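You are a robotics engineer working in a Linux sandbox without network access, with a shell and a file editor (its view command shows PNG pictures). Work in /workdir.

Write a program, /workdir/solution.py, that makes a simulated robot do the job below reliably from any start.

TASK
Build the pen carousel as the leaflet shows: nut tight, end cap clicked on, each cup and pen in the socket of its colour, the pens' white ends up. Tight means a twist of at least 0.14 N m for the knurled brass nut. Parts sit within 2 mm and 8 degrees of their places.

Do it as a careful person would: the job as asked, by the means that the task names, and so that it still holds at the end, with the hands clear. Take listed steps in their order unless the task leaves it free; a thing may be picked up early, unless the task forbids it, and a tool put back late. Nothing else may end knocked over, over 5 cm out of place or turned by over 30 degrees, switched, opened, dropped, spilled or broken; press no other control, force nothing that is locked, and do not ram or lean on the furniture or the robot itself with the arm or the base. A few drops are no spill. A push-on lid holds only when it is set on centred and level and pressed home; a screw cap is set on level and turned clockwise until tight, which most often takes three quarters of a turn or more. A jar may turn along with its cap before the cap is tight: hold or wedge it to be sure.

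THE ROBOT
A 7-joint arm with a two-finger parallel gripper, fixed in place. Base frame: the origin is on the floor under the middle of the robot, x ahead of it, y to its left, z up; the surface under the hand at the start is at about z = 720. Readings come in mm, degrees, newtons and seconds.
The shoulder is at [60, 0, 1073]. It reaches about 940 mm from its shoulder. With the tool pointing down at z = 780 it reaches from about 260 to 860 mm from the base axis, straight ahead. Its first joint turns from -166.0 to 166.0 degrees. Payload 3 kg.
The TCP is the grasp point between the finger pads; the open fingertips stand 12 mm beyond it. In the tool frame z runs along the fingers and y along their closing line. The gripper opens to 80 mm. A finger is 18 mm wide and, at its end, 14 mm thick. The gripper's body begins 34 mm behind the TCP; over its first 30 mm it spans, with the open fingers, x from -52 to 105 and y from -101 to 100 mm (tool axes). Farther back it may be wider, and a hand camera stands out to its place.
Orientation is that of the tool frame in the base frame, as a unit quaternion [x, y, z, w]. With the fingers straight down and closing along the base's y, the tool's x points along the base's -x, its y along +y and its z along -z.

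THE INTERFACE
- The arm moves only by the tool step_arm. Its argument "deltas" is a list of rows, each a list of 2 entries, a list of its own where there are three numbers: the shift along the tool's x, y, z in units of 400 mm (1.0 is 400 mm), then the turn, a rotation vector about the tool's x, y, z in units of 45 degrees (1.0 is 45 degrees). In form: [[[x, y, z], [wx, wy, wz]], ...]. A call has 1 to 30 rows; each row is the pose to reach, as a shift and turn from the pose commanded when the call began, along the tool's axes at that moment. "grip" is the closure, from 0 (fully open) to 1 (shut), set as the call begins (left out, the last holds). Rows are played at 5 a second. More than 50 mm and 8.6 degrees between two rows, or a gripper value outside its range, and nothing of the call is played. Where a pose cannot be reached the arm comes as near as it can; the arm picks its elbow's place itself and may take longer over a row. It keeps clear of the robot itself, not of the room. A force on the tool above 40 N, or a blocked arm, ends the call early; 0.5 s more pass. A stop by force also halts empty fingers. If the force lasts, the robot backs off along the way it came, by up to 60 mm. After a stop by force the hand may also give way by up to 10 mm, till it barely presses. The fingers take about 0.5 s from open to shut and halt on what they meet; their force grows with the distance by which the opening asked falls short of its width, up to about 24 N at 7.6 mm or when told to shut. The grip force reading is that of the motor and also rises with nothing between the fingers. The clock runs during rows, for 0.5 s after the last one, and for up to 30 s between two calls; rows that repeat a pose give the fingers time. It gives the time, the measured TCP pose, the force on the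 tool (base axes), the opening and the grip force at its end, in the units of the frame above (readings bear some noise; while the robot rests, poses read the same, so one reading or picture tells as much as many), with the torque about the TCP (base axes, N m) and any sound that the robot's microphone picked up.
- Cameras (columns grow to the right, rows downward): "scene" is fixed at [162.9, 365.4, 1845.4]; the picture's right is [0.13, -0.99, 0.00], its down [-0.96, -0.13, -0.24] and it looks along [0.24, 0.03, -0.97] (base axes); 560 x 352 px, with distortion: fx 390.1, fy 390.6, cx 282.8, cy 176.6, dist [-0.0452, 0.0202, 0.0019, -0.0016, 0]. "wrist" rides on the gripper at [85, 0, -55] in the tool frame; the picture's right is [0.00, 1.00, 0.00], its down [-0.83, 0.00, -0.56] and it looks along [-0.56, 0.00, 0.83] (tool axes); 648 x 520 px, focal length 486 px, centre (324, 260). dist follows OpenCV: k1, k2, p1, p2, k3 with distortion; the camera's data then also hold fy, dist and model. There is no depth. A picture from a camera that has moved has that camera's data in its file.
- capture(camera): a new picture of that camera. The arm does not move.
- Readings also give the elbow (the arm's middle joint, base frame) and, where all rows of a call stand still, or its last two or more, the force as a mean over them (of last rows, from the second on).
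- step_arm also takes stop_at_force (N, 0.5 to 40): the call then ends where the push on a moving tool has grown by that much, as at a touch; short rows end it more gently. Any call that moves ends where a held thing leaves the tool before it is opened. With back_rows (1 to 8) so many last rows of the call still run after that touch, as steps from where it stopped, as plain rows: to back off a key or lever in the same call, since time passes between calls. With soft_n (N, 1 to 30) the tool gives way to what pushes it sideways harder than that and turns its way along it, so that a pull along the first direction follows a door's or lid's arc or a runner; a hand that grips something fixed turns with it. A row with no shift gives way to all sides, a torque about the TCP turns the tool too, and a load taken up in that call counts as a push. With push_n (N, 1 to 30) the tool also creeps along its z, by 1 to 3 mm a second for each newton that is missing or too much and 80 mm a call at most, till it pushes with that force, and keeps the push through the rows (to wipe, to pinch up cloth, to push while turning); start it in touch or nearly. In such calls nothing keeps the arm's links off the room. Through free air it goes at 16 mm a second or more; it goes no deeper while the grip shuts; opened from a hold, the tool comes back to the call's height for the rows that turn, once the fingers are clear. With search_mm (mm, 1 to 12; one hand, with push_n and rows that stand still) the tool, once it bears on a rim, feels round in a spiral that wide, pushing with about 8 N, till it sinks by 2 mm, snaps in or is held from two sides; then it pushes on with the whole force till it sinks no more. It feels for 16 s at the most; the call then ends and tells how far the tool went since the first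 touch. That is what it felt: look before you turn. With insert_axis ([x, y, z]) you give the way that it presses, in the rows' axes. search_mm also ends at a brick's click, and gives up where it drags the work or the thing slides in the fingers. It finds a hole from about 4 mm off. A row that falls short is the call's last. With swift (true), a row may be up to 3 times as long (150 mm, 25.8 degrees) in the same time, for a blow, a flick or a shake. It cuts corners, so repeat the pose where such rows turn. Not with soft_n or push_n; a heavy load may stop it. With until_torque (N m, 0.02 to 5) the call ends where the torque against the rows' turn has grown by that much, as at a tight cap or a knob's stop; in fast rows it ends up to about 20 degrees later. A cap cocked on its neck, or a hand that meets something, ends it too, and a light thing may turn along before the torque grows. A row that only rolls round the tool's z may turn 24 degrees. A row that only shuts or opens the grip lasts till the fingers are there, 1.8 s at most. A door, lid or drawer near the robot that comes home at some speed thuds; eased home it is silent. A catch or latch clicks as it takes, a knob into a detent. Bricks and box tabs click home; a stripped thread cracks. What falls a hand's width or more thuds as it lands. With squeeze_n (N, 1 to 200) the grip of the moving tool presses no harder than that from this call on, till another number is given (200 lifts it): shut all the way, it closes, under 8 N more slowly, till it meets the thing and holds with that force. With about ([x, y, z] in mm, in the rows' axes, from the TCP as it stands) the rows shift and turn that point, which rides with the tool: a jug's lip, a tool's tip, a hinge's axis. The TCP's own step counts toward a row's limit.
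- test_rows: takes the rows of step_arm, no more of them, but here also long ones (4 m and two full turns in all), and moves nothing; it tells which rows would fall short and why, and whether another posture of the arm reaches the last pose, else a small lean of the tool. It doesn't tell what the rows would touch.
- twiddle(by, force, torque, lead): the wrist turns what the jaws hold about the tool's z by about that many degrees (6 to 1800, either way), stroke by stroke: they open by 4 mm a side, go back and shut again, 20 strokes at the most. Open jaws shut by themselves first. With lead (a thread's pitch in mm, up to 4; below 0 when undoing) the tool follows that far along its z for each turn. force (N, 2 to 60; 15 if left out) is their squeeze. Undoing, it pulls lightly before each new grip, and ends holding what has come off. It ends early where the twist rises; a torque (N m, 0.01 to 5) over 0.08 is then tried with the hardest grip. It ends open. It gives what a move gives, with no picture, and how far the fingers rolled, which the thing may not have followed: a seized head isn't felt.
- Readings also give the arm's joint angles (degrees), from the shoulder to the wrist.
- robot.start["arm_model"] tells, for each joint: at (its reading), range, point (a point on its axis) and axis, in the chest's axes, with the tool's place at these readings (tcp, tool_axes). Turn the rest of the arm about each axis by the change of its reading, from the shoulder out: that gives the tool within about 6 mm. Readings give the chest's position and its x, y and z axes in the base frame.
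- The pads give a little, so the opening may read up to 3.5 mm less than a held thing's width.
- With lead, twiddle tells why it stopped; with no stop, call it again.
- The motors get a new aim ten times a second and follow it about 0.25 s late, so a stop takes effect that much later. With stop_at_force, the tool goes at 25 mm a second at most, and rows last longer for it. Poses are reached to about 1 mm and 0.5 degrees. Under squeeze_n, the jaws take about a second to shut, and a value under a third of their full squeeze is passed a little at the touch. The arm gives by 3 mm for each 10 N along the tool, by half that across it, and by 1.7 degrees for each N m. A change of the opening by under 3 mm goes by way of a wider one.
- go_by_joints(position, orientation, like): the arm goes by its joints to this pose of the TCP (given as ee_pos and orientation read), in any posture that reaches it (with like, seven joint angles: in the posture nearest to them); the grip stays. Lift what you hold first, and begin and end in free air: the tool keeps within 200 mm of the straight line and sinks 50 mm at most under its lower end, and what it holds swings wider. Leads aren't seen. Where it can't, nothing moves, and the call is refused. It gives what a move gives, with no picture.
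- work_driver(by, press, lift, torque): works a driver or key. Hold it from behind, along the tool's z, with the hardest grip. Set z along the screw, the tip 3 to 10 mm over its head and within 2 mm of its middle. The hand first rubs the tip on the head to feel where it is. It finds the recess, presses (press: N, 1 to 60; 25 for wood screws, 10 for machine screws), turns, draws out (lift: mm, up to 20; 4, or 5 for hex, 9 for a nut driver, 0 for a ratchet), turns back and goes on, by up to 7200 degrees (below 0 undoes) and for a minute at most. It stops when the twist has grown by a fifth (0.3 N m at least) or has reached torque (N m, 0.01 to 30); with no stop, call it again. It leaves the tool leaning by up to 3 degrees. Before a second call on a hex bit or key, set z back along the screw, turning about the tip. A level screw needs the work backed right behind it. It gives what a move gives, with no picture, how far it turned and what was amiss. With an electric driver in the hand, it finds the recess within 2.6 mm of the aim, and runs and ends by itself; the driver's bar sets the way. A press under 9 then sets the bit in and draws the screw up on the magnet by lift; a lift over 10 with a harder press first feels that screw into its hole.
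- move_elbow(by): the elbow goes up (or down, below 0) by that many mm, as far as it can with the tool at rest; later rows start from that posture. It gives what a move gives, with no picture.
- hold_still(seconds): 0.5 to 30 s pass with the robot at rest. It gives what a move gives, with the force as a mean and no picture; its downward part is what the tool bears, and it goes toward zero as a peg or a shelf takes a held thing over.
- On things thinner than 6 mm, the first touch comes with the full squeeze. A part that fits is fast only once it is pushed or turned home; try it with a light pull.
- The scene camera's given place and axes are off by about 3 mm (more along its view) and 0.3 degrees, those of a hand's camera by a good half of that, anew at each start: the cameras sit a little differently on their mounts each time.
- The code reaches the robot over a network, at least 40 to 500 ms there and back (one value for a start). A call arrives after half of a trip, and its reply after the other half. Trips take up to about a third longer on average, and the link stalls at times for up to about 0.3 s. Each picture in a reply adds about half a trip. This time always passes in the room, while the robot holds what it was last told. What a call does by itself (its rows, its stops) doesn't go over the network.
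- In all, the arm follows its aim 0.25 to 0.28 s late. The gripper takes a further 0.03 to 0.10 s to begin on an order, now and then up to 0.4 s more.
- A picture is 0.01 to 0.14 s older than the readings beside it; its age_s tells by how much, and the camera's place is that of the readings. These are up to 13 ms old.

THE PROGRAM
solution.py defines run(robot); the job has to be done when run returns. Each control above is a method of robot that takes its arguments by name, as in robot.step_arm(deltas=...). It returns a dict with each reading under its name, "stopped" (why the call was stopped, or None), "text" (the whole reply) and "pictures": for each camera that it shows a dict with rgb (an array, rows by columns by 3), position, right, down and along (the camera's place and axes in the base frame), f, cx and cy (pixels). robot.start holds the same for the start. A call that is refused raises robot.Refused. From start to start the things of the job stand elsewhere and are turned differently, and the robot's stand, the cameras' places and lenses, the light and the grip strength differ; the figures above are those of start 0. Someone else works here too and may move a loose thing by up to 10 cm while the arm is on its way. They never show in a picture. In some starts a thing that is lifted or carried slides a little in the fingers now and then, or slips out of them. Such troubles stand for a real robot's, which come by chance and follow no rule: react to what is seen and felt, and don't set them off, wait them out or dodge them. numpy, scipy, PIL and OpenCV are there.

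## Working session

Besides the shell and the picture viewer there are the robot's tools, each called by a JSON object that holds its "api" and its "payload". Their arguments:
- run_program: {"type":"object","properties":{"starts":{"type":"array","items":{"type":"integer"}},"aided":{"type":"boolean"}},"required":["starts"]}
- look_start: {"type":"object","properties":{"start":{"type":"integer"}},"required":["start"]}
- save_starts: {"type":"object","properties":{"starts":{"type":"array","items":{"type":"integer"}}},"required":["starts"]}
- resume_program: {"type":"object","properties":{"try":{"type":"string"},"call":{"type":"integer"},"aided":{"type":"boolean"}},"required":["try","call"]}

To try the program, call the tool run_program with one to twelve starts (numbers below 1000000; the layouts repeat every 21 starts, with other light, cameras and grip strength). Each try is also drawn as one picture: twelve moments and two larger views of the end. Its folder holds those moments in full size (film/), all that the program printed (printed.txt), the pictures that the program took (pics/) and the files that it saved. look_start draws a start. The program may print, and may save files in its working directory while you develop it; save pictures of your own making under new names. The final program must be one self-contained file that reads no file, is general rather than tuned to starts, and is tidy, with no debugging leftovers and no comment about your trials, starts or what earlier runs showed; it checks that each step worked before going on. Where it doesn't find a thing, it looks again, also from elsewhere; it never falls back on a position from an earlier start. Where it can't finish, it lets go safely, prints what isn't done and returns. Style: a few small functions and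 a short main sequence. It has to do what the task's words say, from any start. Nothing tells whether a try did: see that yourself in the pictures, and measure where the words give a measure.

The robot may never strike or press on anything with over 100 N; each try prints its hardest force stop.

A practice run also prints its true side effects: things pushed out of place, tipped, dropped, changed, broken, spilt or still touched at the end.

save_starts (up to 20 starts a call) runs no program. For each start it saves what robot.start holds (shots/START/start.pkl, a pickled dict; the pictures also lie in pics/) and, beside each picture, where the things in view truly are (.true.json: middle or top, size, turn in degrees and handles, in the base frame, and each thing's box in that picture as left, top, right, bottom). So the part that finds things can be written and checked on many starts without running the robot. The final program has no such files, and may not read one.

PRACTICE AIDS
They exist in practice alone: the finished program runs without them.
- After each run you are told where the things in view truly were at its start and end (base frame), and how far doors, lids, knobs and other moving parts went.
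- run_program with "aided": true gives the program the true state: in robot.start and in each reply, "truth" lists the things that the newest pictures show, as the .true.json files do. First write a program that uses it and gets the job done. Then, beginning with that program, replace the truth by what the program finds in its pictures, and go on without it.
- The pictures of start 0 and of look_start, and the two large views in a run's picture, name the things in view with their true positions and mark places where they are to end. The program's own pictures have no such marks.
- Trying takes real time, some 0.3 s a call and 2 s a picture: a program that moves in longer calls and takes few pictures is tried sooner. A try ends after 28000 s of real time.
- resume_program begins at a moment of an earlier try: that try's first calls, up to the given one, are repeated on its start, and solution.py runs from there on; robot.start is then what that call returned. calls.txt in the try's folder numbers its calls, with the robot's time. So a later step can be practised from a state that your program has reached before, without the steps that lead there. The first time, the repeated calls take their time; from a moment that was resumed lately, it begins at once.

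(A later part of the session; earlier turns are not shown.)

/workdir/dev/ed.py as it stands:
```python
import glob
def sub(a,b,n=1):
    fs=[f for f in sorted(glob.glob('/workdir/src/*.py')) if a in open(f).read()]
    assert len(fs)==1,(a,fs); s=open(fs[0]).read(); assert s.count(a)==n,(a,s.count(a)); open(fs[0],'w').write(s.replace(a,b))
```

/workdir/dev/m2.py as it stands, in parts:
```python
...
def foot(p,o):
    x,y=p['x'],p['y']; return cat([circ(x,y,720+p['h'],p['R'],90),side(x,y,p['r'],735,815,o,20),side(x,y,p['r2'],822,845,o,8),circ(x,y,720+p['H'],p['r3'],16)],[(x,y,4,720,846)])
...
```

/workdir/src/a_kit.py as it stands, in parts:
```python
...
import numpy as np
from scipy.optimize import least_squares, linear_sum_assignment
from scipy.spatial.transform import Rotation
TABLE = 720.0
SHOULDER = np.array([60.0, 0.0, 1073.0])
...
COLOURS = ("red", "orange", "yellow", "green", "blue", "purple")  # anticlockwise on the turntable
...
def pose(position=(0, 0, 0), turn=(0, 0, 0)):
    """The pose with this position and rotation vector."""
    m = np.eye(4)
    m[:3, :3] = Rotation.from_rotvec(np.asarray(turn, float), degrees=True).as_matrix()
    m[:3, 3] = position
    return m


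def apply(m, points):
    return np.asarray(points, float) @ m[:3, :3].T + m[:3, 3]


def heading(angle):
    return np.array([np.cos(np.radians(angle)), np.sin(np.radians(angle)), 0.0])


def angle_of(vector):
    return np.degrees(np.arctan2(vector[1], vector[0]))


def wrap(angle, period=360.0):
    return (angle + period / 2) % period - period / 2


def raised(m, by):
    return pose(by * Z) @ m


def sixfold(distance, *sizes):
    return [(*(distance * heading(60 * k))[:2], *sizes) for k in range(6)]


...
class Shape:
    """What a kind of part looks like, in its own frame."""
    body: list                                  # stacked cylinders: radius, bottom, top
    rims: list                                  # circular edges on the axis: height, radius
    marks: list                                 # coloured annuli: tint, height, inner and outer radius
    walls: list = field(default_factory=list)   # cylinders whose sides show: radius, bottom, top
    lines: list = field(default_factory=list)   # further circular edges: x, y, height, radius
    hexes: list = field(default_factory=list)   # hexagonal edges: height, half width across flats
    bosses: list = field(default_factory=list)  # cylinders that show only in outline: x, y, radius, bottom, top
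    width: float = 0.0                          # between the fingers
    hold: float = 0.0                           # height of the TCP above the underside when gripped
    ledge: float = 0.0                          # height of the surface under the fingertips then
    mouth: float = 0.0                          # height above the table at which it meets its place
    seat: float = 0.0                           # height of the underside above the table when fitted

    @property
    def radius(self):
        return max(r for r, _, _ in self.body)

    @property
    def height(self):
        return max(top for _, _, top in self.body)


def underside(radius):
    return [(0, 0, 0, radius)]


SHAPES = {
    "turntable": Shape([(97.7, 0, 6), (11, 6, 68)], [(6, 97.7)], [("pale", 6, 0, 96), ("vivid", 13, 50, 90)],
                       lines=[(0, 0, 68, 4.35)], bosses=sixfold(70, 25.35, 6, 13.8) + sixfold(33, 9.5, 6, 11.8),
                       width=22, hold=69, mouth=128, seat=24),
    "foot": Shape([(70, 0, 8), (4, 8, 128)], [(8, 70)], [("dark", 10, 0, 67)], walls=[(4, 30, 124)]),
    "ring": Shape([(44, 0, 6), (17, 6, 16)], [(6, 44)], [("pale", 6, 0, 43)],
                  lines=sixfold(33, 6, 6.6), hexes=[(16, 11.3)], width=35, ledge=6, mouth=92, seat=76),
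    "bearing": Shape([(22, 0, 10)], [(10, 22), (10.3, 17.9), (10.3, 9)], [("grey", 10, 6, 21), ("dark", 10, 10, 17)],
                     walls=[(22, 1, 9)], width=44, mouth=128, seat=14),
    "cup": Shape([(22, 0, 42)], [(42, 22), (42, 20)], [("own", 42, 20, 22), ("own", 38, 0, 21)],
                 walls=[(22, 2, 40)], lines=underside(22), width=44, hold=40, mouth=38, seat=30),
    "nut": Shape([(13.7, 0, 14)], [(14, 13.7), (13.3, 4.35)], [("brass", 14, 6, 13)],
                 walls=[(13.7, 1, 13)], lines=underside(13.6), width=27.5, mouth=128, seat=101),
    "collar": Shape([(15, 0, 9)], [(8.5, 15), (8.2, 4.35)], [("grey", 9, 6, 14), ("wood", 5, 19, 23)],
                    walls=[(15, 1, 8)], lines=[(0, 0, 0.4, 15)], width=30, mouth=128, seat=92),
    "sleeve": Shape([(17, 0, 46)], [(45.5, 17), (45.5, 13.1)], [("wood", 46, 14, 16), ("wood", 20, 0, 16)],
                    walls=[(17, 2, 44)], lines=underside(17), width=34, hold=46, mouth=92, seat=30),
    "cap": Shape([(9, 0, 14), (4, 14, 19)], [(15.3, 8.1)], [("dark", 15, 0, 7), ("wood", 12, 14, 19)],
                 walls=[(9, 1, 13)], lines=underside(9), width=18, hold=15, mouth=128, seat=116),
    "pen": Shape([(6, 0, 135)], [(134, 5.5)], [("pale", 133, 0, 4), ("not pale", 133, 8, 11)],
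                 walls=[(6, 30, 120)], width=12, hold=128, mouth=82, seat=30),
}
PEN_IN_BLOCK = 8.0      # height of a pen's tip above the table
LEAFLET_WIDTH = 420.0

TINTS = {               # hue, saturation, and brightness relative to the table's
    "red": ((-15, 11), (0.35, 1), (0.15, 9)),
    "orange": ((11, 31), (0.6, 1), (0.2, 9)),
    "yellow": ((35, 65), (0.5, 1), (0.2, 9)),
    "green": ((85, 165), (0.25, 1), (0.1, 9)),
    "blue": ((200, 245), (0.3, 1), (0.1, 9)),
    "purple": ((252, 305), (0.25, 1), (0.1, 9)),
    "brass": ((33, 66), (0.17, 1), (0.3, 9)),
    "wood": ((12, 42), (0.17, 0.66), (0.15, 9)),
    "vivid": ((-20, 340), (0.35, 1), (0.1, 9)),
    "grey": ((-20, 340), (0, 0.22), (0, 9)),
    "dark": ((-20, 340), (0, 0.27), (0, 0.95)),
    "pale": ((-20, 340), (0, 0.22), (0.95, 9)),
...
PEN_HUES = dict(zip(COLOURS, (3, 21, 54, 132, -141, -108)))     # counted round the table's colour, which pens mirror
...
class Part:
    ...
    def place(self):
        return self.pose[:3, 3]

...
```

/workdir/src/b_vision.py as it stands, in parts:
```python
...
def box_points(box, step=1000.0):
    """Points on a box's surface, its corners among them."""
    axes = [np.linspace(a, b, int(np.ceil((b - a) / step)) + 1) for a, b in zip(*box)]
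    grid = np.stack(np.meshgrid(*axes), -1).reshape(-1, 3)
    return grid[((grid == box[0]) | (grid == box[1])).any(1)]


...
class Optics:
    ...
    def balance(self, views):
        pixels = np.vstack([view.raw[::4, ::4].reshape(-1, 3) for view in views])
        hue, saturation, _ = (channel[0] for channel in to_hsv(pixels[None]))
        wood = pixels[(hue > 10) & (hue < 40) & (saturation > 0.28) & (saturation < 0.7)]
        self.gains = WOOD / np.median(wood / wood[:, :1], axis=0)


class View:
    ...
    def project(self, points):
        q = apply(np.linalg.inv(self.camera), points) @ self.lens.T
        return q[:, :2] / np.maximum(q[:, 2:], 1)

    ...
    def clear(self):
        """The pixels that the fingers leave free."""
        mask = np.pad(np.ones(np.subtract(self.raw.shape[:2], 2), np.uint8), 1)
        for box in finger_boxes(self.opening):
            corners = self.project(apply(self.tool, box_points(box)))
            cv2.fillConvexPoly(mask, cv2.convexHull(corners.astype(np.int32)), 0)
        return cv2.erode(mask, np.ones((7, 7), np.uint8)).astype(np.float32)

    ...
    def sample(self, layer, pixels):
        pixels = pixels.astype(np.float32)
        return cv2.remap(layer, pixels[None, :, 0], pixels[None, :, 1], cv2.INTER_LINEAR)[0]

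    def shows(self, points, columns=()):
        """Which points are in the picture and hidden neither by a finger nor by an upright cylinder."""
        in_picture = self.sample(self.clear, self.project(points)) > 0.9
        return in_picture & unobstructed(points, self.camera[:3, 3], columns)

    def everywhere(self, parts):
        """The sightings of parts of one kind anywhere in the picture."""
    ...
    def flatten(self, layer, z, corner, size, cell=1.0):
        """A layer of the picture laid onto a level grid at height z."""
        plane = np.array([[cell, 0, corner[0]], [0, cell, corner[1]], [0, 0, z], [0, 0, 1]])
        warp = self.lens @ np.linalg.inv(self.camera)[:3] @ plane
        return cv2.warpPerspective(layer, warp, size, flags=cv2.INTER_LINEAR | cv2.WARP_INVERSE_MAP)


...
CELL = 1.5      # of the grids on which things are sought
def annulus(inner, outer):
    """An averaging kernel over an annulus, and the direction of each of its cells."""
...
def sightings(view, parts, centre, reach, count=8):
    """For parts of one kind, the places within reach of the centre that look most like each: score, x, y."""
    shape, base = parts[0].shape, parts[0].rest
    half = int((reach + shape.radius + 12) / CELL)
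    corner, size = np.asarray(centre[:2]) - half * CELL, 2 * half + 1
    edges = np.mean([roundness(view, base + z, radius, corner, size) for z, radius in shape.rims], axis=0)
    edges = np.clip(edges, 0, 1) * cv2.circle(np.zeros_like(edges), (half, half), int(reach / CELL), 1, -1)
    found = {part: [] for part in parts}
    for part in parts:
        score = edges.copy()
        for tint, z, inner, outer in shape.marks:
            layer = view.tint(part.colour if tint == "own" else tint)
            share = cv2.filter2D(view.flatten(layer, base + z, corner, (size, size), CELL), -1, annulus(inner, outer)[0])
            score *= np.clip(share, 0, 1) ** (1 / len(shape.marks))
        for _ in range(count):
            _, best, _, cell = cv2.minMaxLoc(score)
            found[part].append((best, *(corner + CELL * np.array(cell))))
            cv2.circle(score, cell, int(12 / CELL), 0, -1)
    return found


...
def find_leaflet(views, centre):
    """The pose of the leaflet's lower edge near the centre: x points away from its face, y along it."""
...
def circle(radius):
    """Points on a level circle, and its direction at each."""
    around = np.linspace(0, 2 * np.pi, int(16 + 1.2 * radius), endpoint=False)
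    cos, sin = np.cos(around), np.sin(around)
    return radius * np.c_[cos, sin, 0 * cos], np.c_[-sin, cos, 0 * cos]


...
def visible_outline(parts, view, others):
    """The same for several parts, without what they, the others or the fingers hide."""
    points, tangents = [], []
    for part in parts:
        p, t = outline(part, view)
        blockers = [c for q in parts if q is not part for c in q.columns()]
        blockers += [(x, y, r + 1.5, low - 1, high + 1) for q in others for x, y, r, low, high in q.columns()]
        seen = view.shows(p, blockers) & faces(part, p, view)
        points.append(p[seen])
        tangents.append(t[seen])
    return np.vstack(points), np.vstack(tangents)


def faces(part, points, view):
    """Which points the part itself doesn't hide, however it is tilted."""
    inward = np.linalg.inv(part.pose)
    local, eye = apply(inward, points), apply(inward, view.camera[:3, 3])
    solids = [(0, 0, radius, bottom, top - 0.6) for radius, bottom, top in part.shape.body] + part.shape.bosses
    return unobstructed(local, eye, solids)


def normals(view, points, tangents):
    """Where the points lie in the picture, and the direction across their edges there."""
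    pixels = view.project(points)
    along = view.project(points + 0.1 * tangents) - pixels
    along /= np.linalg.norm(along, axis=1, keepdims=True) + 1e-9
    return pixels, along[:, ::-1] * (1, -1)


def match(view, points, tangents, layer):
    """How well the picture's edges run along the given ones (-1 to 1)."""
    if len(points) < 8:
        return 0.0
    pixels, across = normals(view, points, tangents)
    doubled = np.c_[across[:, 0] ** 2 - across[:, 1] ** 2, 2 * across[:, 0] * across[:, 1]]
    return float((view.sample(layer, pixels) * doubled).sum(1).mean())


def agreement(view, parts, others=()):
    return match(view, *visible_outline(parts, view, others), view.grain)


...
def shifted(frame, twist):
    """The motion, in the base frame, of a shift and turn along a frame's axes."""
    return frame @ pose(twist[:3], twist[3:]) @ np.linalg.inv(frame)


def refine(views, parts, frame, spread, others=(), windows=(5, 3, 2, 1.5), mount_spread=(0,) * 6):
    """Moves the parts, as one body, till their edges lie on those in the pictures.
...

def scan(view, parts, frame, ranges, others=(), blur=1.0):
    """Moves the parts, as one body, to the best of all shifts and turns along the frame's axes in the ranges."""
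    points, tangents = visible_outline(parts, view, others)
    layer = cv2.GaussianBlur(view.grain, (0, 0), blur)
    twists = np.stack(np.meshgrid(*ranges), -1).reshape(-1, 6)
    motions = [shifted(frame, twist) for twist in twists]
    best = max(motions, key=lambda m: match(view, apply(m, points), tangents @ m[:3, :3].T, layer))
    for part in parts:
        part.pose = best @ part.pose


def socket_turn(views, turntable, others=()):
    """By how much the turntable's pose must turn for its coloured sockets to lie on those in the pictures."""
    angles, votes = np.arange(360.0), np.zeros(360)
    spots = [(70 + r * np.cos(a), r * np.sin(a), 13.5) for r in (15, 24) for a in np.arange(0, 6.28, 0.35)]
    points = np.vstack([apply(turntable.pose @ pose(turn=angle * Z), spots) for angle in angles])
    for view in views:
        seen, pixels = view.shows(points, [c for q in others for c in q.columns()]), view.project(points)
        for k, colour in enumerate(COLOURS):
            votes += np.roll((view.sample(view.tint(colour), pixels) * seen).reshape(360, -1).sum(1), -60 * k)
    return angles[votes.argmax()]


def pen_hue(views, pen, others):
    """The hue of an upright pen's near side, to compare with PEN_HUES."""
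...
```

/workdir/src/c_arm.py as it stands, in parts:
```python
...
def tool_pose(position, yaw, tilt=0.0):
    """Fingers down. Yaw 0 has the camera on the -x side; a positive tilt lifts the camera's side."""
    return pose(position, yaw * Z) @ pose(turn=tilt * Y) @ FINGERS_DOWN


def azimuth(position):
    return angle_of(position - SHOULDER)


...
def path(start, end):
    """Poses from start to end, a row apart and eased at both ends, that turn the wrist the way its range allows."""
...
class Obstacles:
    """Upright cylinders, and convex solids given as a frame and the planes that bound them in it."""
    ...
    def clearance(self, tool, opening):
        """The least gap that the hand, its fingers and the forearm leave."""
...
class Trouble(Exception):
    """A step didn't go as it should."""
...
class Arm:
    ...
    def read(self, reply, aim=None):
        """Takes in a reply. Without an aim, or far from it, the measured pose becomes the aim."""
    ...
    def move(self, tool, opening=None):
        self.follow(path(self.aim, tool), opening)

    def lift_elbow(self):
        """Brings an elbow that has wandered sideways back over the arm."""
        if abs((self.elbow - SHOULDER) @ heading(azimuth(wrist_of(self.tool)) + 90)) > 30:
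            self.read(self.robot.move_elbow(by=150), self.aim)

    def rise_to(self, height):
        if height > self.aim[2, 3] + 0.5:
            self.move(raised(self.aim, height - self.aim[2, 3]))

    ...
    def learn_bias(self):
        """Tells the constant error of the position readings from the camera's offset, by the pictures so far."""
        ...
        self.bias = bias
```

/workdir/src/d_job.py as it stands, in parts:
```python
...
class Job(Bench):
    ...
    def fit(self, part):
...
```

```bash
cd /workdir && cp -r src src_016 && cd dev && cat > e1.py <<'E'
from ed import sub
sub('''    """The pose with this position and rotation vector."""
    m = np.eye(4)
    m[:3, :3] = Rotation.from_rotvec(np.asarray(turn, float), degrees=True).as_matrix()
    m[:3, 3] = position
    return m
''','''    """The pose with this position and rotation vector, or a stack of them."""
    rotation = Rotation.from_rotvec(np.asarray(turn, float), degrees=True).as_matrix()
    m = np.zeros(rotation.shape[:-2] + (4, 4))
    m[..., :3, :3], m[..., :3, 3], m[..., 3, 3] = rotation, position, 1
    return m
''')
sub('''def wrap(angle, period=360.0):
    return (angle + period / 2) % period - period / 2
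''','''def lean_of(direction):
    return np.degrees(np.arctan2(np.hypot(*direction[:2]), direction[2]))


def wrap(angle):
    return (angle + 180) % 360 - 180
''')
sub('''    marks: list                                 # coloured annuli: tint, height, inner and outer radius
''','''    marks: list                                 # coloured annuli: tint, height, inner and outer radius
    skin: str                                   # its tint from any side
''')
sub('''    width: float = 0.0                          # between the fingers
''','''    reversible: bool = False                    # fits either way up
    width: float = 0.0                          # between the fingers
''')
s=open('/workdir/src/a_kit.py').read()
a=s.index('SHAPES = {'); b=s.index('TINTS = {')
s=s[:a]+'''SHAPES = {
    "turntable": Shape(
        [(97.7, 0, 6), (11, 6, 68)], [(6, 97.7)], [("pale", 6, 0, 96), ("vivid", 13, 50, 90)], "pale",
        lines=[(0, 0, 68, 4.35)], bosses=sixfold(70, 25.35, 6, 13.8) + sixfold(33, 9.5, 6, 11.8),
        width=22, hold=69, mouth=128, seat=24),
    "foot": Shape(
        [(70, 0, 8), (4, 8, 128)], [(8, 70)], [("dark", 10, 0, 67)], "dark", walls=[(4, 30, 124)]),
    "ring": Shape(
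        [(44, 0, 6), (17, 6, 16)], [(6, 44)], [("pale", 6, 0, 43)], "pale",
        lines=sixfold(33, 6, 6.6), hexes=[(16, 11.3)], width=35, ledge=6, mouth=92, seat=76),
    "bearing": Shape(
        [(22, 0, 10)], [(10, 22), (10.3, 17.9), (10.3, 9)], [("grey", 10, 6, 21), ("dark", 10, 10, 17)], "grey",
        walls=[(22, 1, 9)], reversible=True, width=44, mouth=128, seat=14),
    "cup": Shape(
        [(22, 0, 42)], [(42, 22), (42, 20)], [("own", 42, 20, 22), ("own", 38, 0, 21)], "own",
        walls=[(22, 2, 40)], lines=underside(22), width=44, hold=40, mouth=38, seat=30),
    "nut": Shape(
        [(13.7, 0, 14)], [(14, 13.7), (13.3, 4.35)], [("brass", 14, 6, 13)], "brass",
        walls=[(13.7, 1, 13)], lines=underside(13.6), reversible=True, width=27.5, mouth=128, seat=101),
    "collar": Shape(
        [(15, 0, 9)], [(8.5, 15), (8.2, 4.35)], [("grey", 9, 6, 14), ("wood", 5, 19, 23)], "grey",
        walls=[(15, 1, 8)], lines=[(0, 0, 0.4, 15)], reversible=True, width=30, mouth=128, seat=92),
    "sleeve": Shape(
        [(17, 0, 46)], [(45.5, 17), (45.5, 13.1)], [("wood", 46, 14, 16), ("wood", 20, 0, 16)], "light wood",
        walls=[(17, 2, 44)], lines=underside(17), reversible=True, width=34, hold=46, mouth=92, seat=30),
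    "cap": Shape(
        [(9, 0, 14), (4, 14, 19)], [(15.3, 8.1)], [("dark", 15, 0, 7), ("wood", 12, 14, 19)], "dark",
        walls=[(9, 1, 13)], lines=underside(9), width=18, hold=15, mouth=128, seat=118),
    "pen": Shape(
        [(6, 0, 133.4), (4.3, 133.4, 135)], [(133.4, 5.8)], [("pale", 133, 0, 4), ("not pale", 133, 8, 11)], "own",
        walls=[(6, 10, 120)], lines=underside(6) + [(0, 0, 126, 6)], width=12, hold=128, mouth=82, seat=30),
}
BLOCK_HEIGHT = 37.0
PEN_IN_BLOCK = 8.0      # height of a pen's tip above the table
LEAFLET_WIDTH = 420.0

'''+s[b:]
a=s.index('    @property\n    def rest(self):')
s=s[:a]+'''    @property
    def axis(self):
        return self.pose[:3, 2]

    @property
    def middle(self):
        return self.place + self.shape.height / 2 * self.axis

    @property
    def upright(self):
        return lean_of(self.axis) < 9

    @property
    def rest(self):
        """Height of the underside while the part stands where it belongs."""
        return TABLE + (self.shape.seat if self.fitted else PEN_IN_BLOCK * (self.kind == "pen"))

    def tint(self, name):
        return self.colour if name == "own" else name

    def columns(self):
        """The part as upright cylinders: x, y, radius, bottom, top."""
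        columns = []
        for radius, bottom, top in self.shape.body:
            if abs(self.axis[2]) > 0.999:
                heights = sorted(self.place[2] + self.axis[2] * np.array([bottom, top]))
                columns.append((*(self.place + (bottom + top) / 2 * self.axis)[:2], radius, *heights))
                continue
            count = int((top - bottom) / radius) + 1
            half = radius * np.hypot(*self.axis[:2]) + (top - bottom) / count / 2 * abs(self.axis[2])
            for along in np.linspace(bottom, top, 2 * count + 1)[1::2]:
                x, y, z = self.place + along * self.axis
                columns.append((x, y, radius * (1.1 - 0.1 * abs(self.axis[2])), z - half, z + half))
        return columns

    def sockets(self):
        return [(*apply(self.pose, (x, y, 0))[:2], radius, self.place[2] + bottom, self.place[2] + top)
                for x, y, radius, bottom, top in self.shape.bosses]

    def lay(self, middle, axis):
        """Gives the part this middle and axis, with its y level."""
        self.pose = pose(middle, angle_of(axis) * Z) @ pose(turn=lean_of(axis) * Y) @ pose(-self.shape.height / 2 * Z)
'''
s=s.replace('''    "vivid":''','''    "light wood": ((12, 45), (0.12, 0.55), (1.25, 9)),
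    "vivid":''')
open('/workdir/src/a_kit.py','w').write(s)

sub('''        q = apply(np.linalg.inv(self.camera), points) @ self.lens.T
        return q[:, :2] / np.maximum(q[:, 2:], 1)''','''        q = apply(np.linalg.inv(self.camera), points) @ self.lens.T
        return q[..., :2] / np.maximum(q[..., 2:], 1)''')
sub('''        pixels = pixels.astype(np.float32)
        return cv2.remap(layer, pixels[None, :, 0], pixels[None, :, 1], cv2.INTER_LINEAR)[0]
''','''        values = cv2.remap(layer, pixels.astype(np.float32).reshape(-1, *pixels.shape[-2:]), None, cv2.INTER_LINEAR)
        return values.reshape(pixels.shape[:-1] + layer.shape[2:])

    def silhouette(self, points):
        """The pixels that the convex hull of the points covers."""
        hull = cv2.convexHull(np.clip(self.project(points), -9999, 9999).astype(np.int32))
        return cv2.fillConvexPoly(np.zeros(self.raw.shape[:2], np.uint8), hull, 1) > 0
''')
sub('''            corners = self.project(apply(self.tool, box_points(box)))
            cv2.fillConvexPoly(mask, cv2.convexHull(corners.astype(np.int32)), 0)
''','''            mask[self.silhouette(apply(self.tool, box_points(box)))] = 0
''')
sub('''            layer = view.tint(part.colour if tint == "own" else tint)
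            share = cv2.filter2D(view.flatten(layer, base + z, corner, (size, size), CELL), -1, annulus(inner, outer)[0])
''','''            layer = view.flatten(view.tint(part.tint(tint)), base + z, corner, (size, size), CELL)
            share = cv2.filter2D(layer, -1, annulus(inner, outer)[0])
''')
sub('''        seen = view.shows(p, blockers) & faces(part, p, view)
''','''        seen = view.shows(p, blockers) & faces(part, p, view)
        if part.kind == "pen" and part.upright:
            seen &= p[:, 2] > TABLE + BLOCK_HEIGHT
''')
sub('''    along /= np.linalg.norm(along, axis=1, keepdims=True) + 1e-9
    return pixels, along[:, ::-1] * (1, -1)''','''    along /= np.linalg.norm(along, axis=-1, keepdims=True) + 1e-9
    return pixels, along[..., ::-1] * (1, -1)''')
sub('''    """How well the picture's edges run along the given ones (-1 to 1)."""
    if len(points) < 8:
        return 0.0
    pixels, across = normals(view, points, tangents)
    doubled = np.c_[across[:, 0] ** 2 - across[:, 1] ** 2, 2 * across[:, 0] * across[:, 1]]
    return float((view.sample(layer, pixels) * doubled).sum(1).mean())


def agreement(view, parts, others=()):
    return match(view, *visible_outline(parts, view, others), view.grain)
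''','''    """How well the picture's edge runs along the given one at each point (-1 to 1)."""
    pixels, across = normals(view, points, tangents)
    (dx, dy), (cos, sin) = np.moveaxis(across, -1, 0), np.moveaxis(view.sample(layer, pixels), -1, 0)
    return cos * (dx * dx - dy * dy) + sin * 2 * dx * dy


def agreement(views, parts, others=()):
    """How well the pictures show the parts' edges where they should be (-1 to 1)."""
    edges = [(view, *visible_outline(parts, view, others)) for view in views]
    matches = np.concatenate([match(view, p, t, view.grain) for view, p, t in edges if len(p)] + [[]])
    return matches.sum() / max(len(matches), 16)
''')
sub('''    return frame @ pose(twist[:3], twist[3:]) @ np.linalg.inv(frame)''','''    return frame @ pose(twist[..., :3], twist[..., 3:]) @ np.linalg.inv(frame)''')
s=open('/workdir/src/b_vision.py').read()
a=s.index('def scan(view'); b=s.index('def socket_turn')
s=s[:a]+'''def scan(views, parts, frame, ranges, others=(), blur=1.0):
    """Moves the parts, as one body, to the best of all shifts and turns along the frame's axes in the ranges."""
    motions = shifted(frame, np.stack(np.meshgrid(*ranges), -1).reshape(-1, 6))
    turns, scores, count = motions[:, :3, :3].swapaxes(1, 2), np.zeros(len(motions)), 0
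    for view in views:
        points, tangents = visible_outline(parts, view, others)
        if len(points):
            layer = cv2.GaussianBlur(view.grain, (0, 0), blur)
            scores += match(view, points @ turns + motions[:, None, :3, 3], tangents @ turns, layer).sum(1)
            count += len(points)
    for part in parts:
        part.pose = motions[scores.argmax()] @ part.pose
    return scores.max() / max(count, 16)


'''+s[b:]
s+='''

# ---------------------------------------------------------------- finding what has fallen

ANYHOW = (5, 5, 5, 10, 10, 0)       # spreads of a thing that may lie at any angle, along its own axes


def clouds(views, tint, centre, reach, columns, cell=3.0):
    """Clouds of points near the centre that have the tint in most views, the largest first.

    The columns are things already known; where they have the tint themselves, they don't count.
    """
    size, heights = int(2 * reach / cell), np.arange(TABLE + 4, TABLE + 170, cell)
    corner = np.asarray(centre[:2]) - reach
    hits, looks = np.zeros((2, len(heights), size, size), np.float32)
    for view in views:
        tinted, counted = view.tint(tint), view.clear.copy()
        for x, y, radius, bottom, top in columns:
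            inside = view.silhouette(np.vstack([circle(radius + 2)[0] + (x, y, z) for z in (bottom - 1, top + 1)]))
            if tinted[inside].sum() > 0.3 * view.clear[inside].sum():
                counted[inside] = 0
        hits += [view.flatten(tinted * counted, z, corner, (size, size), cell) for z in heights]
        looks += [view.flatten(counted, z, corner, (size, size), cell) for z in heights]
    share = ndimage.uniform_filter(hits / (looks + 0.2 * len(views)), 3)
    layer, row, column = np.nonzero(share > 0.25)
    points, share = np.c_[corner + cell * np.c_[column, row], heights[layer]], share[layer, row, column]
    keep = np.ones(len(points), bool)
    for x, y, radius, _, top in columns:
        keep &= (np.hypot(*(points[:, :2] - (x, y)).T) > radius) | (points[:, 2] > top)
    solid = np.zeros(hits.shape, bool)
    solid[layer, row, column] = keep & (share > 0.7 * share[keep].max(initial=0))
    labels = ndimage.label(ndimage.binary_dilation(solid, iterations=3))[0][layer, row, column]
    labels *= solid[layer, row, column]
    return sorted((points[labels == label] for label in set(labels) - {0}), key=len, reverse=True)


def attitudes(part, cloud):
    """The directions that the axis of a part in this cloud of points may have."""
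    if part.kind == "pen":
        return np.linalg.svd(cloud - cloud.mean(0), full_matrices=False)[2][:1]
    leans = range(0, 91 if part.shape.reversible else 181, 30)
    return [np.sin(np.radians(lean)) * heading(angle) + np.cos(np.radians(lean)) * Z
            for lean in leans for angle in range(0, 360, (360, 45, 24, 15, 24, 45, 360)[lean // 30])]


def white_end_first(views, pen):
    """How much more a pen's colour shows near its tip than at its white end."""
    ends = apply(pen.pose, np.outer([3, 5, 7, 128, 130, 132], Z))
    return sum(view.sample(view.tint(pen.colour), view.project(ends)) @ [1, 1, 1, -1, -1, -1] for view in views)


def fit_to_cloud(views, part, cloud, others):
    """Gives the part the pose in which it best explains the cloud and the pictures' edges."""
    across, guesses = np.arange(-9, 9.1, 3), []
    centre = (np.percentile(cloud, 3, axis=0) + np.percentile(cloud, 97, axis=0)) / 2
    for axis in attitudes(part, cloud):
        part.lay(centre, axis)
        score = scan(views, [part], pose(centre), (across, across, np.arange(-24, 13, 4), 0, 0, 0), others, 2.5)
        guesses.append((score, part.pose))
    fits = []
    for _, part.pose in sorted(guesses, key=lambda guess: -guess[0])[:5]:
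        settle(views, part, others, (8, 5, 3))
        if part.kind == "pen":
            scan(views, [part], part.pose, (0, 0, np.arange(-30, 31), 0, 0, 0), others)
            part.lay(part.middle, part.axis * (1 if white_end_first(views, part) > 0 else -1))
        settle(views, part, others)
        fits.append((agreement(views, [part], others), part.pose))
    part.pose = max(fits, key=lambda fit: fit[0])[1]


def settle(views, part, others, windows=(5, 3, 2, 1.5)):
    """Measures a part that may lie at any angle. One that lies or stands on the table is put exactly so."""
    shape = part.shape
    spread = ANYHOW[:5] + (10 * bool(shape.hexes or shape.bosses),)
    refine(views, [part], part.pose @ pose(shape.height / 2 * Z), spread, others, windows)
    (x, y, z), axis = part.middle, part.axis * (-1 if shape.reversible and part.axis[2] < 0 else 1)
    if lean_of(axis) < 6 and abs(z - shape.height / 2 - part.rest) < 3:
        part.pose = pose((x, y, part.rest), angle_of(part.pose[:, 0]) * Z)
    elif abs(axis[2]) * shape.height < 5 and abs(z - shape.radius - TABLE) < 2.5:
        part.lay((x, y, TABLE + shape.radius), axis * (1, 1, 0))
    elif lean_of(axis) > 9 or part.axis[2] < 0:
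        part.lay((x, y, z), axis)
'''
open('/workdir/src/b_vision.py','w').write(s)
sub('from scipy.optimize','from scipy import ndimage\nfrom scipy.optimize')
E
python e1.py
```

```text
(no output)
```

```bash
cd /workdir && python - <<'E'
import pickle
c,S=pickle.load(open('runs/016_start6/calls.pkl','rb'))
print([x[2].get('heard') for x in c if 'heard' in x[2].get('text','')]); print([x[2] for x in c if x[0]=='twiddle'][-1].keys()); print([x[2] for x in c if x[0]=='twiddle'][-1]['stopped'])
E
cat > src/d_bench.py <<'E'


# ---------------------------------------------------------------- the bench: where things are

ON_TABLE = (3, 3, 0, 0, 0, 0)           # spreads of a thing that stays level
TURNING = (3, 3, 0, 0, 0, 3)
IN_FINGERS = (2, 0.5, 2, 0.7, 2, 3)     # along and about the tool's axes
ON_MOUNT = (3, 3, 3, 0.3, 0.3, 0.3)
GOOD = 0.45                             # agreement of a part's edges with pictures that show it
SURE = 0.55                             # score of a sighting that can be trusted
ARCS = ((520, 12), (630, 20), (400, 0))  # for looking over the table: radius, and the camera's pitch outward


def is_sure(part, score):
    return score > SURE * (0.6 if part.kind == "turntable" else 1)


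class Bench:
    """What is known about the things on the table, and the ways of finding it out."""

    def __init__(self, arm):
        self.arm = arm
        self.parts = [Part(kind, colour) for kind in SHAPES for colour in (COLOURS if kind in ("cup", "pen") else [""])]
        self.foot, self.turntable, self.ring = self.of_kind("foot", "turntable", "ring")
        self.foot.fitted = True
        self.held, self.in_tool = None, None
        self.solids, self.holes, self.views = {}, [], []

    def of_kind(self, *kinds):
        return [part for kind in kinds for part in self.parts if part.kind == kind]

    def others(self, *parts):
        return [part for part in self.parts if part not in parts and part.pose is not None]

    def columns(self, *without):
        return [column for part in self.others(self.held, *without) for column in part.columns() + part.sockets()]

    def obstacles(self, *without):
        return Obstacles(self.columns(*without), list(self.solids.values()))

    # ------------------------------------------------------------ looking

    def look(self):
        view = self.arm.look()
        if self.held:
            self.held.pose = view.tool @ self.in_tool
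        return view

    def travel(self, tool, opening=None):
        """Goes to a pose over the top of everything."""
        arm, obstacles = self.arm, self.obstacles()
        load = np.zeros((1, 3))
        if self.held:
            radius, height = self.held.shape.radius + 20, self.held.shape.height
            load = apply(self.in_tool, box_points(((-radius, -radius, 0), (radius, radius, height)), 12))
        for height in np.arange(max(arm.aim[2, 3], tool[2, 3]), 1200, 10):
            up, over = (raised(t, height - t[2, 3]) for t in (arm.aim, tool))
            if all(obstacles.clearance(t, 80) > 20 and obstacles.room(apply(t, load)) > 12
                   for t in [up] + path(up, over)):
                break
        arm.rise_to(up[2, 3])
        arm.move(over, opening)
        arm.lift_elbow()
        if over[2, 3] > tool[2, 3] + 0.5:
            arm.move(tool)

    def sweep(self, radius, pitch, azimuths):
        """Pictures from high over the table, on an arc round the robot."""
        if abs(azimuths[0] - azimuth(self.arm.position)) > abs(azimuths[-1] - azimuth(self.arm.position)):
            azimuths = azimuths[::-1]
        self.arm.rise_to(1100)
        views = []
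        for angle in azimuths:
            tool = tool_pose(SHOULDER + radius * heading(angle) + 70 * Z, angle, 34 - pitch)
            self.arm.move(tool, None if self.held else 80)
            self.arm.lift_elbow()
            views.append(self.look())
        return views

    def look_round(self, place, top):
        """Close pictures of a place from four sides, with the hand kept over a height."""
        angle, views, obstacles = azimuth(place), [], self.obstacles()
        spot = SHOULDER + heading(angle) * np.clip(np.hypot(*(place - SHOULDER)[:2]), 330, 740)
        for roll, height in ((-90, 112), (0, 47), (90, 112), (180, 47)):
            tool = tool_pose((*spot[:2], max(top, TABLE + 68) + height), angle + roll)
            while obstacles.clearance(tool, 80) < 20:
                tool = raised(tool, 10)
            self.travel(tool)
            views.append(self.look())
        return views

    # ------------------------------------------------------------ the first survey

    def survey(self):
        """Finds all the parts, the pens' block and the leaflet."""
        views = self.sweep(480, 8, np.arange(-35, 106, 28))
        self.arm.optics.balance(views)
        middle = 35 if self.identify(views, [self.foot]) else azimuth(self.foot.place)
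        views += self.sweep(630, 20, middle + np.arange(-55, 56, 22))
        missing = self.identify(views, self.parts)
        for radius, pitch, offset in ((400, 0, 0), (560, 10, 10), (650, 14, -10)):
            if missing:
                views += self.sweep(radius, pitch, middle + offset + np.arange(-72, 73, 18))
                missing = self.identify(views, missing)
        if missing:
            raise Trouble("can't find: " + ", ".join(part.name for part in missing))
        self.views = views
        self.map_leaflet()
        self.map_block()
        self.calibrate()
        self.arm.learn_bias()
        for part in self.others(self.turntable):
            refine(views, [part], part.pose, ON_TABLE, self.others(part), (3, 2))
        self.map_block()

    def identify(self, views, parts):
        """Stands the parts where the views agree best; returns those that weren't seen clearly."""
        for part in parts:
            part.pose = None
        for kind in SHAPES:
            group = [part for part in parts if part.kind == kind]
            seen = [view.everywhere(group) for view in views if group]
            for part in group:
                found = np.array([s for one in seen for s in one[part] if self.is_free(part, s[1:])] + [(0, 0, 0)])
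                together = np.linalg.norm(found[:, None, 1:] - found[:, 1:], axis=2) < 7
                found = found[together[(together @ found[:, 0] ** 3).argmax()]]
                if is_sure(part, found[:, 0].max()):
                    self.stand(views, part, np.average(found[:, 1:], 0, found[:, 0] ** 3))
        pens = [part for part in parts if part.kind == "pen"]
        if pens and (any(pen.pose is None for pen in pens) or not self.sort_pens(views, pens)):
            for pen in pens:
                pen.pose = None
        return [part for part in parts if part.pose is None]

    def stand(self, views, part, xy):
        """Stands a part at a place, turned as the pictures show it."""
        part.pose = pose((*xy, part.rest))
        if part is self.turntable:
            part.pose = part.pose @ pose(turn=socket_turn(views, part) * Z)
            refine(views, [part], part.pose, TURNING)
        if part is self.ring:
            scan(views, [part], part.pose, (0, 0, 0, 0, 0, np.arange(-30, 30, 2)), self.others(part), 2)

    def sort_pens(self, views, pens):
        """Pens are found by their white ends; this gives each place the pen of the colour seen there."""
        hues = np.array([[pen_hue(views, pen, self.others(pen))] for pen in pens])
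        errors = abs(wrap(hues - [PEN_HUES[pen.colour] for pen in pens]))
        places, owners = linear_sum_assignment(errors ** 2)
        for owner, place in zip(owners, [pen.pose for pen in pens]):
            pens[owner].pose = place
        return errors[places, owners].max() < 25

    def on_leaflet(self, place):
        if "leaflet" not in self.solids:
            return False
        behind, along, _ = apply(np.linalg.inv(self.solids["leaflet"][0]), (*place[:2], TABLE))
        return behind > 0 and abs(along) < LEAFLET_WIDTH / 2

    def is_free(self, part, xy):
        """Whether the part could be standing there: not inside another one, nor on the leaflet."""
        return not self.on_leaflet(xy) and all(
            np.linalg.norm(other.place[:2] - xy) > other.shape.radius + part.shape.radius - 20 * other.fitted
            for other in self.others(part, self.held) if not (part.fitted and other.fitted))

    def map_leaflet(self):
        score, frame = find_leaflet(self.views, self.foot.place)
        if score > 0.8:
            lean, half = np.radians(23), LEAFLET_WIDTH / 2 + 6
            self.solids["leaflet"] = frame, np.array([(-np.cos(lean), 0, np.sin(lean), 4), (1, 0, 0, 220),
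                                                      (0, 1, 0, half), (0, -1, 0, half), (0, 0, 1, 272)])

    def map_block(self):
        """Places the block round the pens, which all stand in it."""
        self.holes = np.array([pen.place[:2] for pen in self.of_kind("pen")], np.float32)
        centre, size, angle = cv2.minAreaRect(self.holes)
        a, b = np.array(size) / 2 + 25
        self.solids["block"] = pose((*centre, TABLE), angle * Z), np.array(
            [(1, 0, 0, a), (-1, 0, 0, a), (0, 1, 0, b), (0, -1, 0, b), (0, 0, 1, BLOCK_HEIGHT)])

    def calibrate(self):
        """Learns how the camera sits, from pictures of the turntable taken with the wrist turned all round."""
        turntable, optics, far_views = self.turntable, self.arm.optics, self.views
        others = self.others(turntable)
        refine(far_views, [turntable], turntable.pose, TURNING, others, mount_spread=ON_MOUNT)
        first = optics.mount
        for _ in range(3):
            views = self.look_round(turntable.place, turntable.top)
            refine(views + far_views, [turntable], turntable.pose, TURNING, others, (8, 5, 3, 2, 1.5), ON_MOUNT)
            if min(agreement([view], [turntable], others) for view in views) > 0.7:
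                return
            optics.mount = first
            far_views = self.search(turntable)
        raise Trouble("can't calibrate the camera")

    # ------------------------------------------------------------ finding a part again

    def revise(self, views, parts):
        """Finds standing parts anew; those that don't show keep their places. True if all showed."""
        before = {part: part.pose for part in parts}
        missing = self.identify(views, parts)
        for part in missing:
            part.pose = before[part]
        if not missing and len(parts) == len(COLOURS):
            self.map_block()
        return not missing

    def revise_moved(self, views, lost):
        """Looks for the waiting parts that these pictures should show and don't. True if the lost one shows."""
        waiting = [part for part in self.others(self.held) if part is lost or (part.standing and not part.fitted)]
        moved = [part for part in waiting if part is not lost
                 and sum(view.shows(part.middle[None], self.columns(part))[0] for view in views) > 1
                 and agreement(views, [part], self.others(part)) < 0.15]
        pens, found = [part for part in waiting if part.kind == "pen"], False
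        for part in moved + [lost]:
            found = self.revise(views, pens if part in pens else [part])
        return found

    def search(self, part):
        """Looks all over the table for a part that isn't where it was, or has fallen."""
        near, views = part.middle, []
        for radius, pitch in ARCS:
            views += self.sweep(radius, pitch, azimuth(near) + np.arange(-30, 31, 20))
            if self.revise_moved(views, part) and (part.shape.flat or self.examine(part, part.middle, part.top)):
                return views
            for cloud in self.clouds(views, part, near, 350)[:2]:
                if self.examine(part, cloud.mean(0), cloud[:, 2].max()):
                    return views
        part.lay(near, Z)
        raise Trouble(f"can't find the {part.name}")

    def clouds(self, views, part, place, reach):
        """Where near a place something has the part's colour and isn't another known thing."""
        if part.shape.flat:
            return []
        columns = self.columns(part) + [(*SHOULDER[:2], 200, TABLE - 1, TABLE)]
        if part.kind == "sleeve":
            columns += [(*hole, 35, TABLE, TABLE + BLOCK_HEIGHT) for hole in self.holes]
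        found = clouds(views, part.tint(part.shape.skin), place, reach, columns)
        return [cloud for cloud in found if len(cloud) > 15 and not self.on_leaflet(cloud.mean(0))]

    def examine(self, part, place, top):
        """Looks closely at a place and measures the part there, however it lies. False if it isn't there."""
        views, others = self.look_round(place, top), self.others(part)
        settle(views, part, others)
        fits = [(agreement(views, [part], others) + 0.03, part.pose)]
        for cloud in self.clouds(views, part, place, 100)[:1]:
            fit_to_cloud(views, part, cloud, others)
            fits.append((agreement(views, [part], others), part.pose))
        score, part.pose = max(fits, key=lambda fit: fit[0])
        return score > GOOD + 0.05

    # ------------------------------------------------------------ measuring at close range

    def measure(self, part, view):
        """Brings a loose part's place up to date. False if the picture doesn't show it there."""
        others, before = self.others(part), part.pose
        refine([view], [part], pose(part.middle), TURNING if part.shape.flat or not part.upright else ON_TABLE, others)
        if agreement([view], [part], others) > GOOD:
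            return True
        part.pose = before
        return False

    def locate(self, part, view):
        """The same for a part that may have been moved some way."""
        if part.kind == "pen" and part.standing:
            hue = pen_hue([view], part, self.others(part))
            return abs(wrap(hue - PEN_HUES[part.colour])) < 30 and self.measure(part, view)
        if part.standing and part is not self.turntable:
            found = [s for s in sightings(view, [part], part.place, 125)[part] if self.is_free(part, s[1:])]
            if found and is_sure(part, found[0][0]):
                self.stand([view], part, found[0][1:])
        return self.measure(part, view)

    def carousel(self):
        """The fitted part by which the carousel is measured, and the ones that go along with it."""
        base = self.turntable if self.turntable.fitted else self.foot
        return base, [part for part in self.parts if part.fitted and part is not base]

    def carry_riders(self, before):
        base, riders = self.carousel()
        for part in riders:
            part.pose = base.pose @ np.linalg.inv(before) @ part.pose

    def measure_carousel(self, views):
        """Brings the place of the foot and the turn of the turntable up to date. False if they don't show there."""
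        base, riders = self.carousel()
        body = [base] + [part for part in riders if base is self.foot]
        before, others = [part.pose for part in body], self.others(*body)
        if sum(len(visible_outline(body, view, others)[0]) for view in views) < 20:
            return True
        if base is self.turntable and agreement(views, body, others) < GOOD:
            base.pose = base.pose @ pose(turn=socket_turn(views, base, [self.held] * bool(self.held)) * Z)
            self.carry_riders(before[0])
        turned = base.pose
        refine(views, body, turned, TURNING if base is self.turntable else ON_TABLE, others)
        seen, measured = agreement(views, body, others) > GOOD, base.pose
        for part in riders:
            part.pose = (measured if seen else before[0]) @ np.linalg.inv(measured if part in body else turned) @ part.pose
        base.pose = measured if seen else before[0]
        return seen

    def find_carousel(self):
        """Makes sure where the carousel is, after trouble."""
        base, _ = self.carousel()
        self.travel(tool_pose((*base.place[:2], TABLE + 330), azimuth(base.place) + 45))
        if not self.measure_carousel([self.look()]):
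            before = base.pose
            self.search(base)
            self.carry_riders(before)

    def measure_held(self, view):
        """Brings the held part's place in the fingers up to date. False if it doesn't show there."""
        part, tool, others, fits = self.held, view.tool, self.others(self.held), []
        slides = (np.arange(-8, 8.1), 0, np.arange(-4, 14), 0, np.arange(-15, 15.1, 1.5), 0)
        for slid in (False, True):
            part.pose = tool @ self.in_tool
            if slid:
                scan([view], [part], tool, slides, others, 2)
            refine([view], [part], tool, IN_FINGERS[:5] + (IN_FINGERS[5] * part.shape.flat,), others, (6, 4, 2.5, 2))
            fits.append((agreement([view], [part], others) - 0.06 * slid, part.pose))
        score, part.pose = max(fits, key=lambda fit: fit[0])
        if score > GOOD:
            self.in_tool = np.linalg.inv(tool) @ part.pose
        return score > GOOD
E
```

```text
['snap', 'pop', 'thud']
dict_keys(['stopped', 'text', 'clock', 'ee_pos', 'orientation', 'ft_force', 'mean force', 'ft_torque', 'gripper_width', 'gripper_force', 'joint angles', 'elbow', 'chest position', 'chest axes', 'fingers rolled', 'strokes'])
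the twist at the wrist rose to the torque asked for
```

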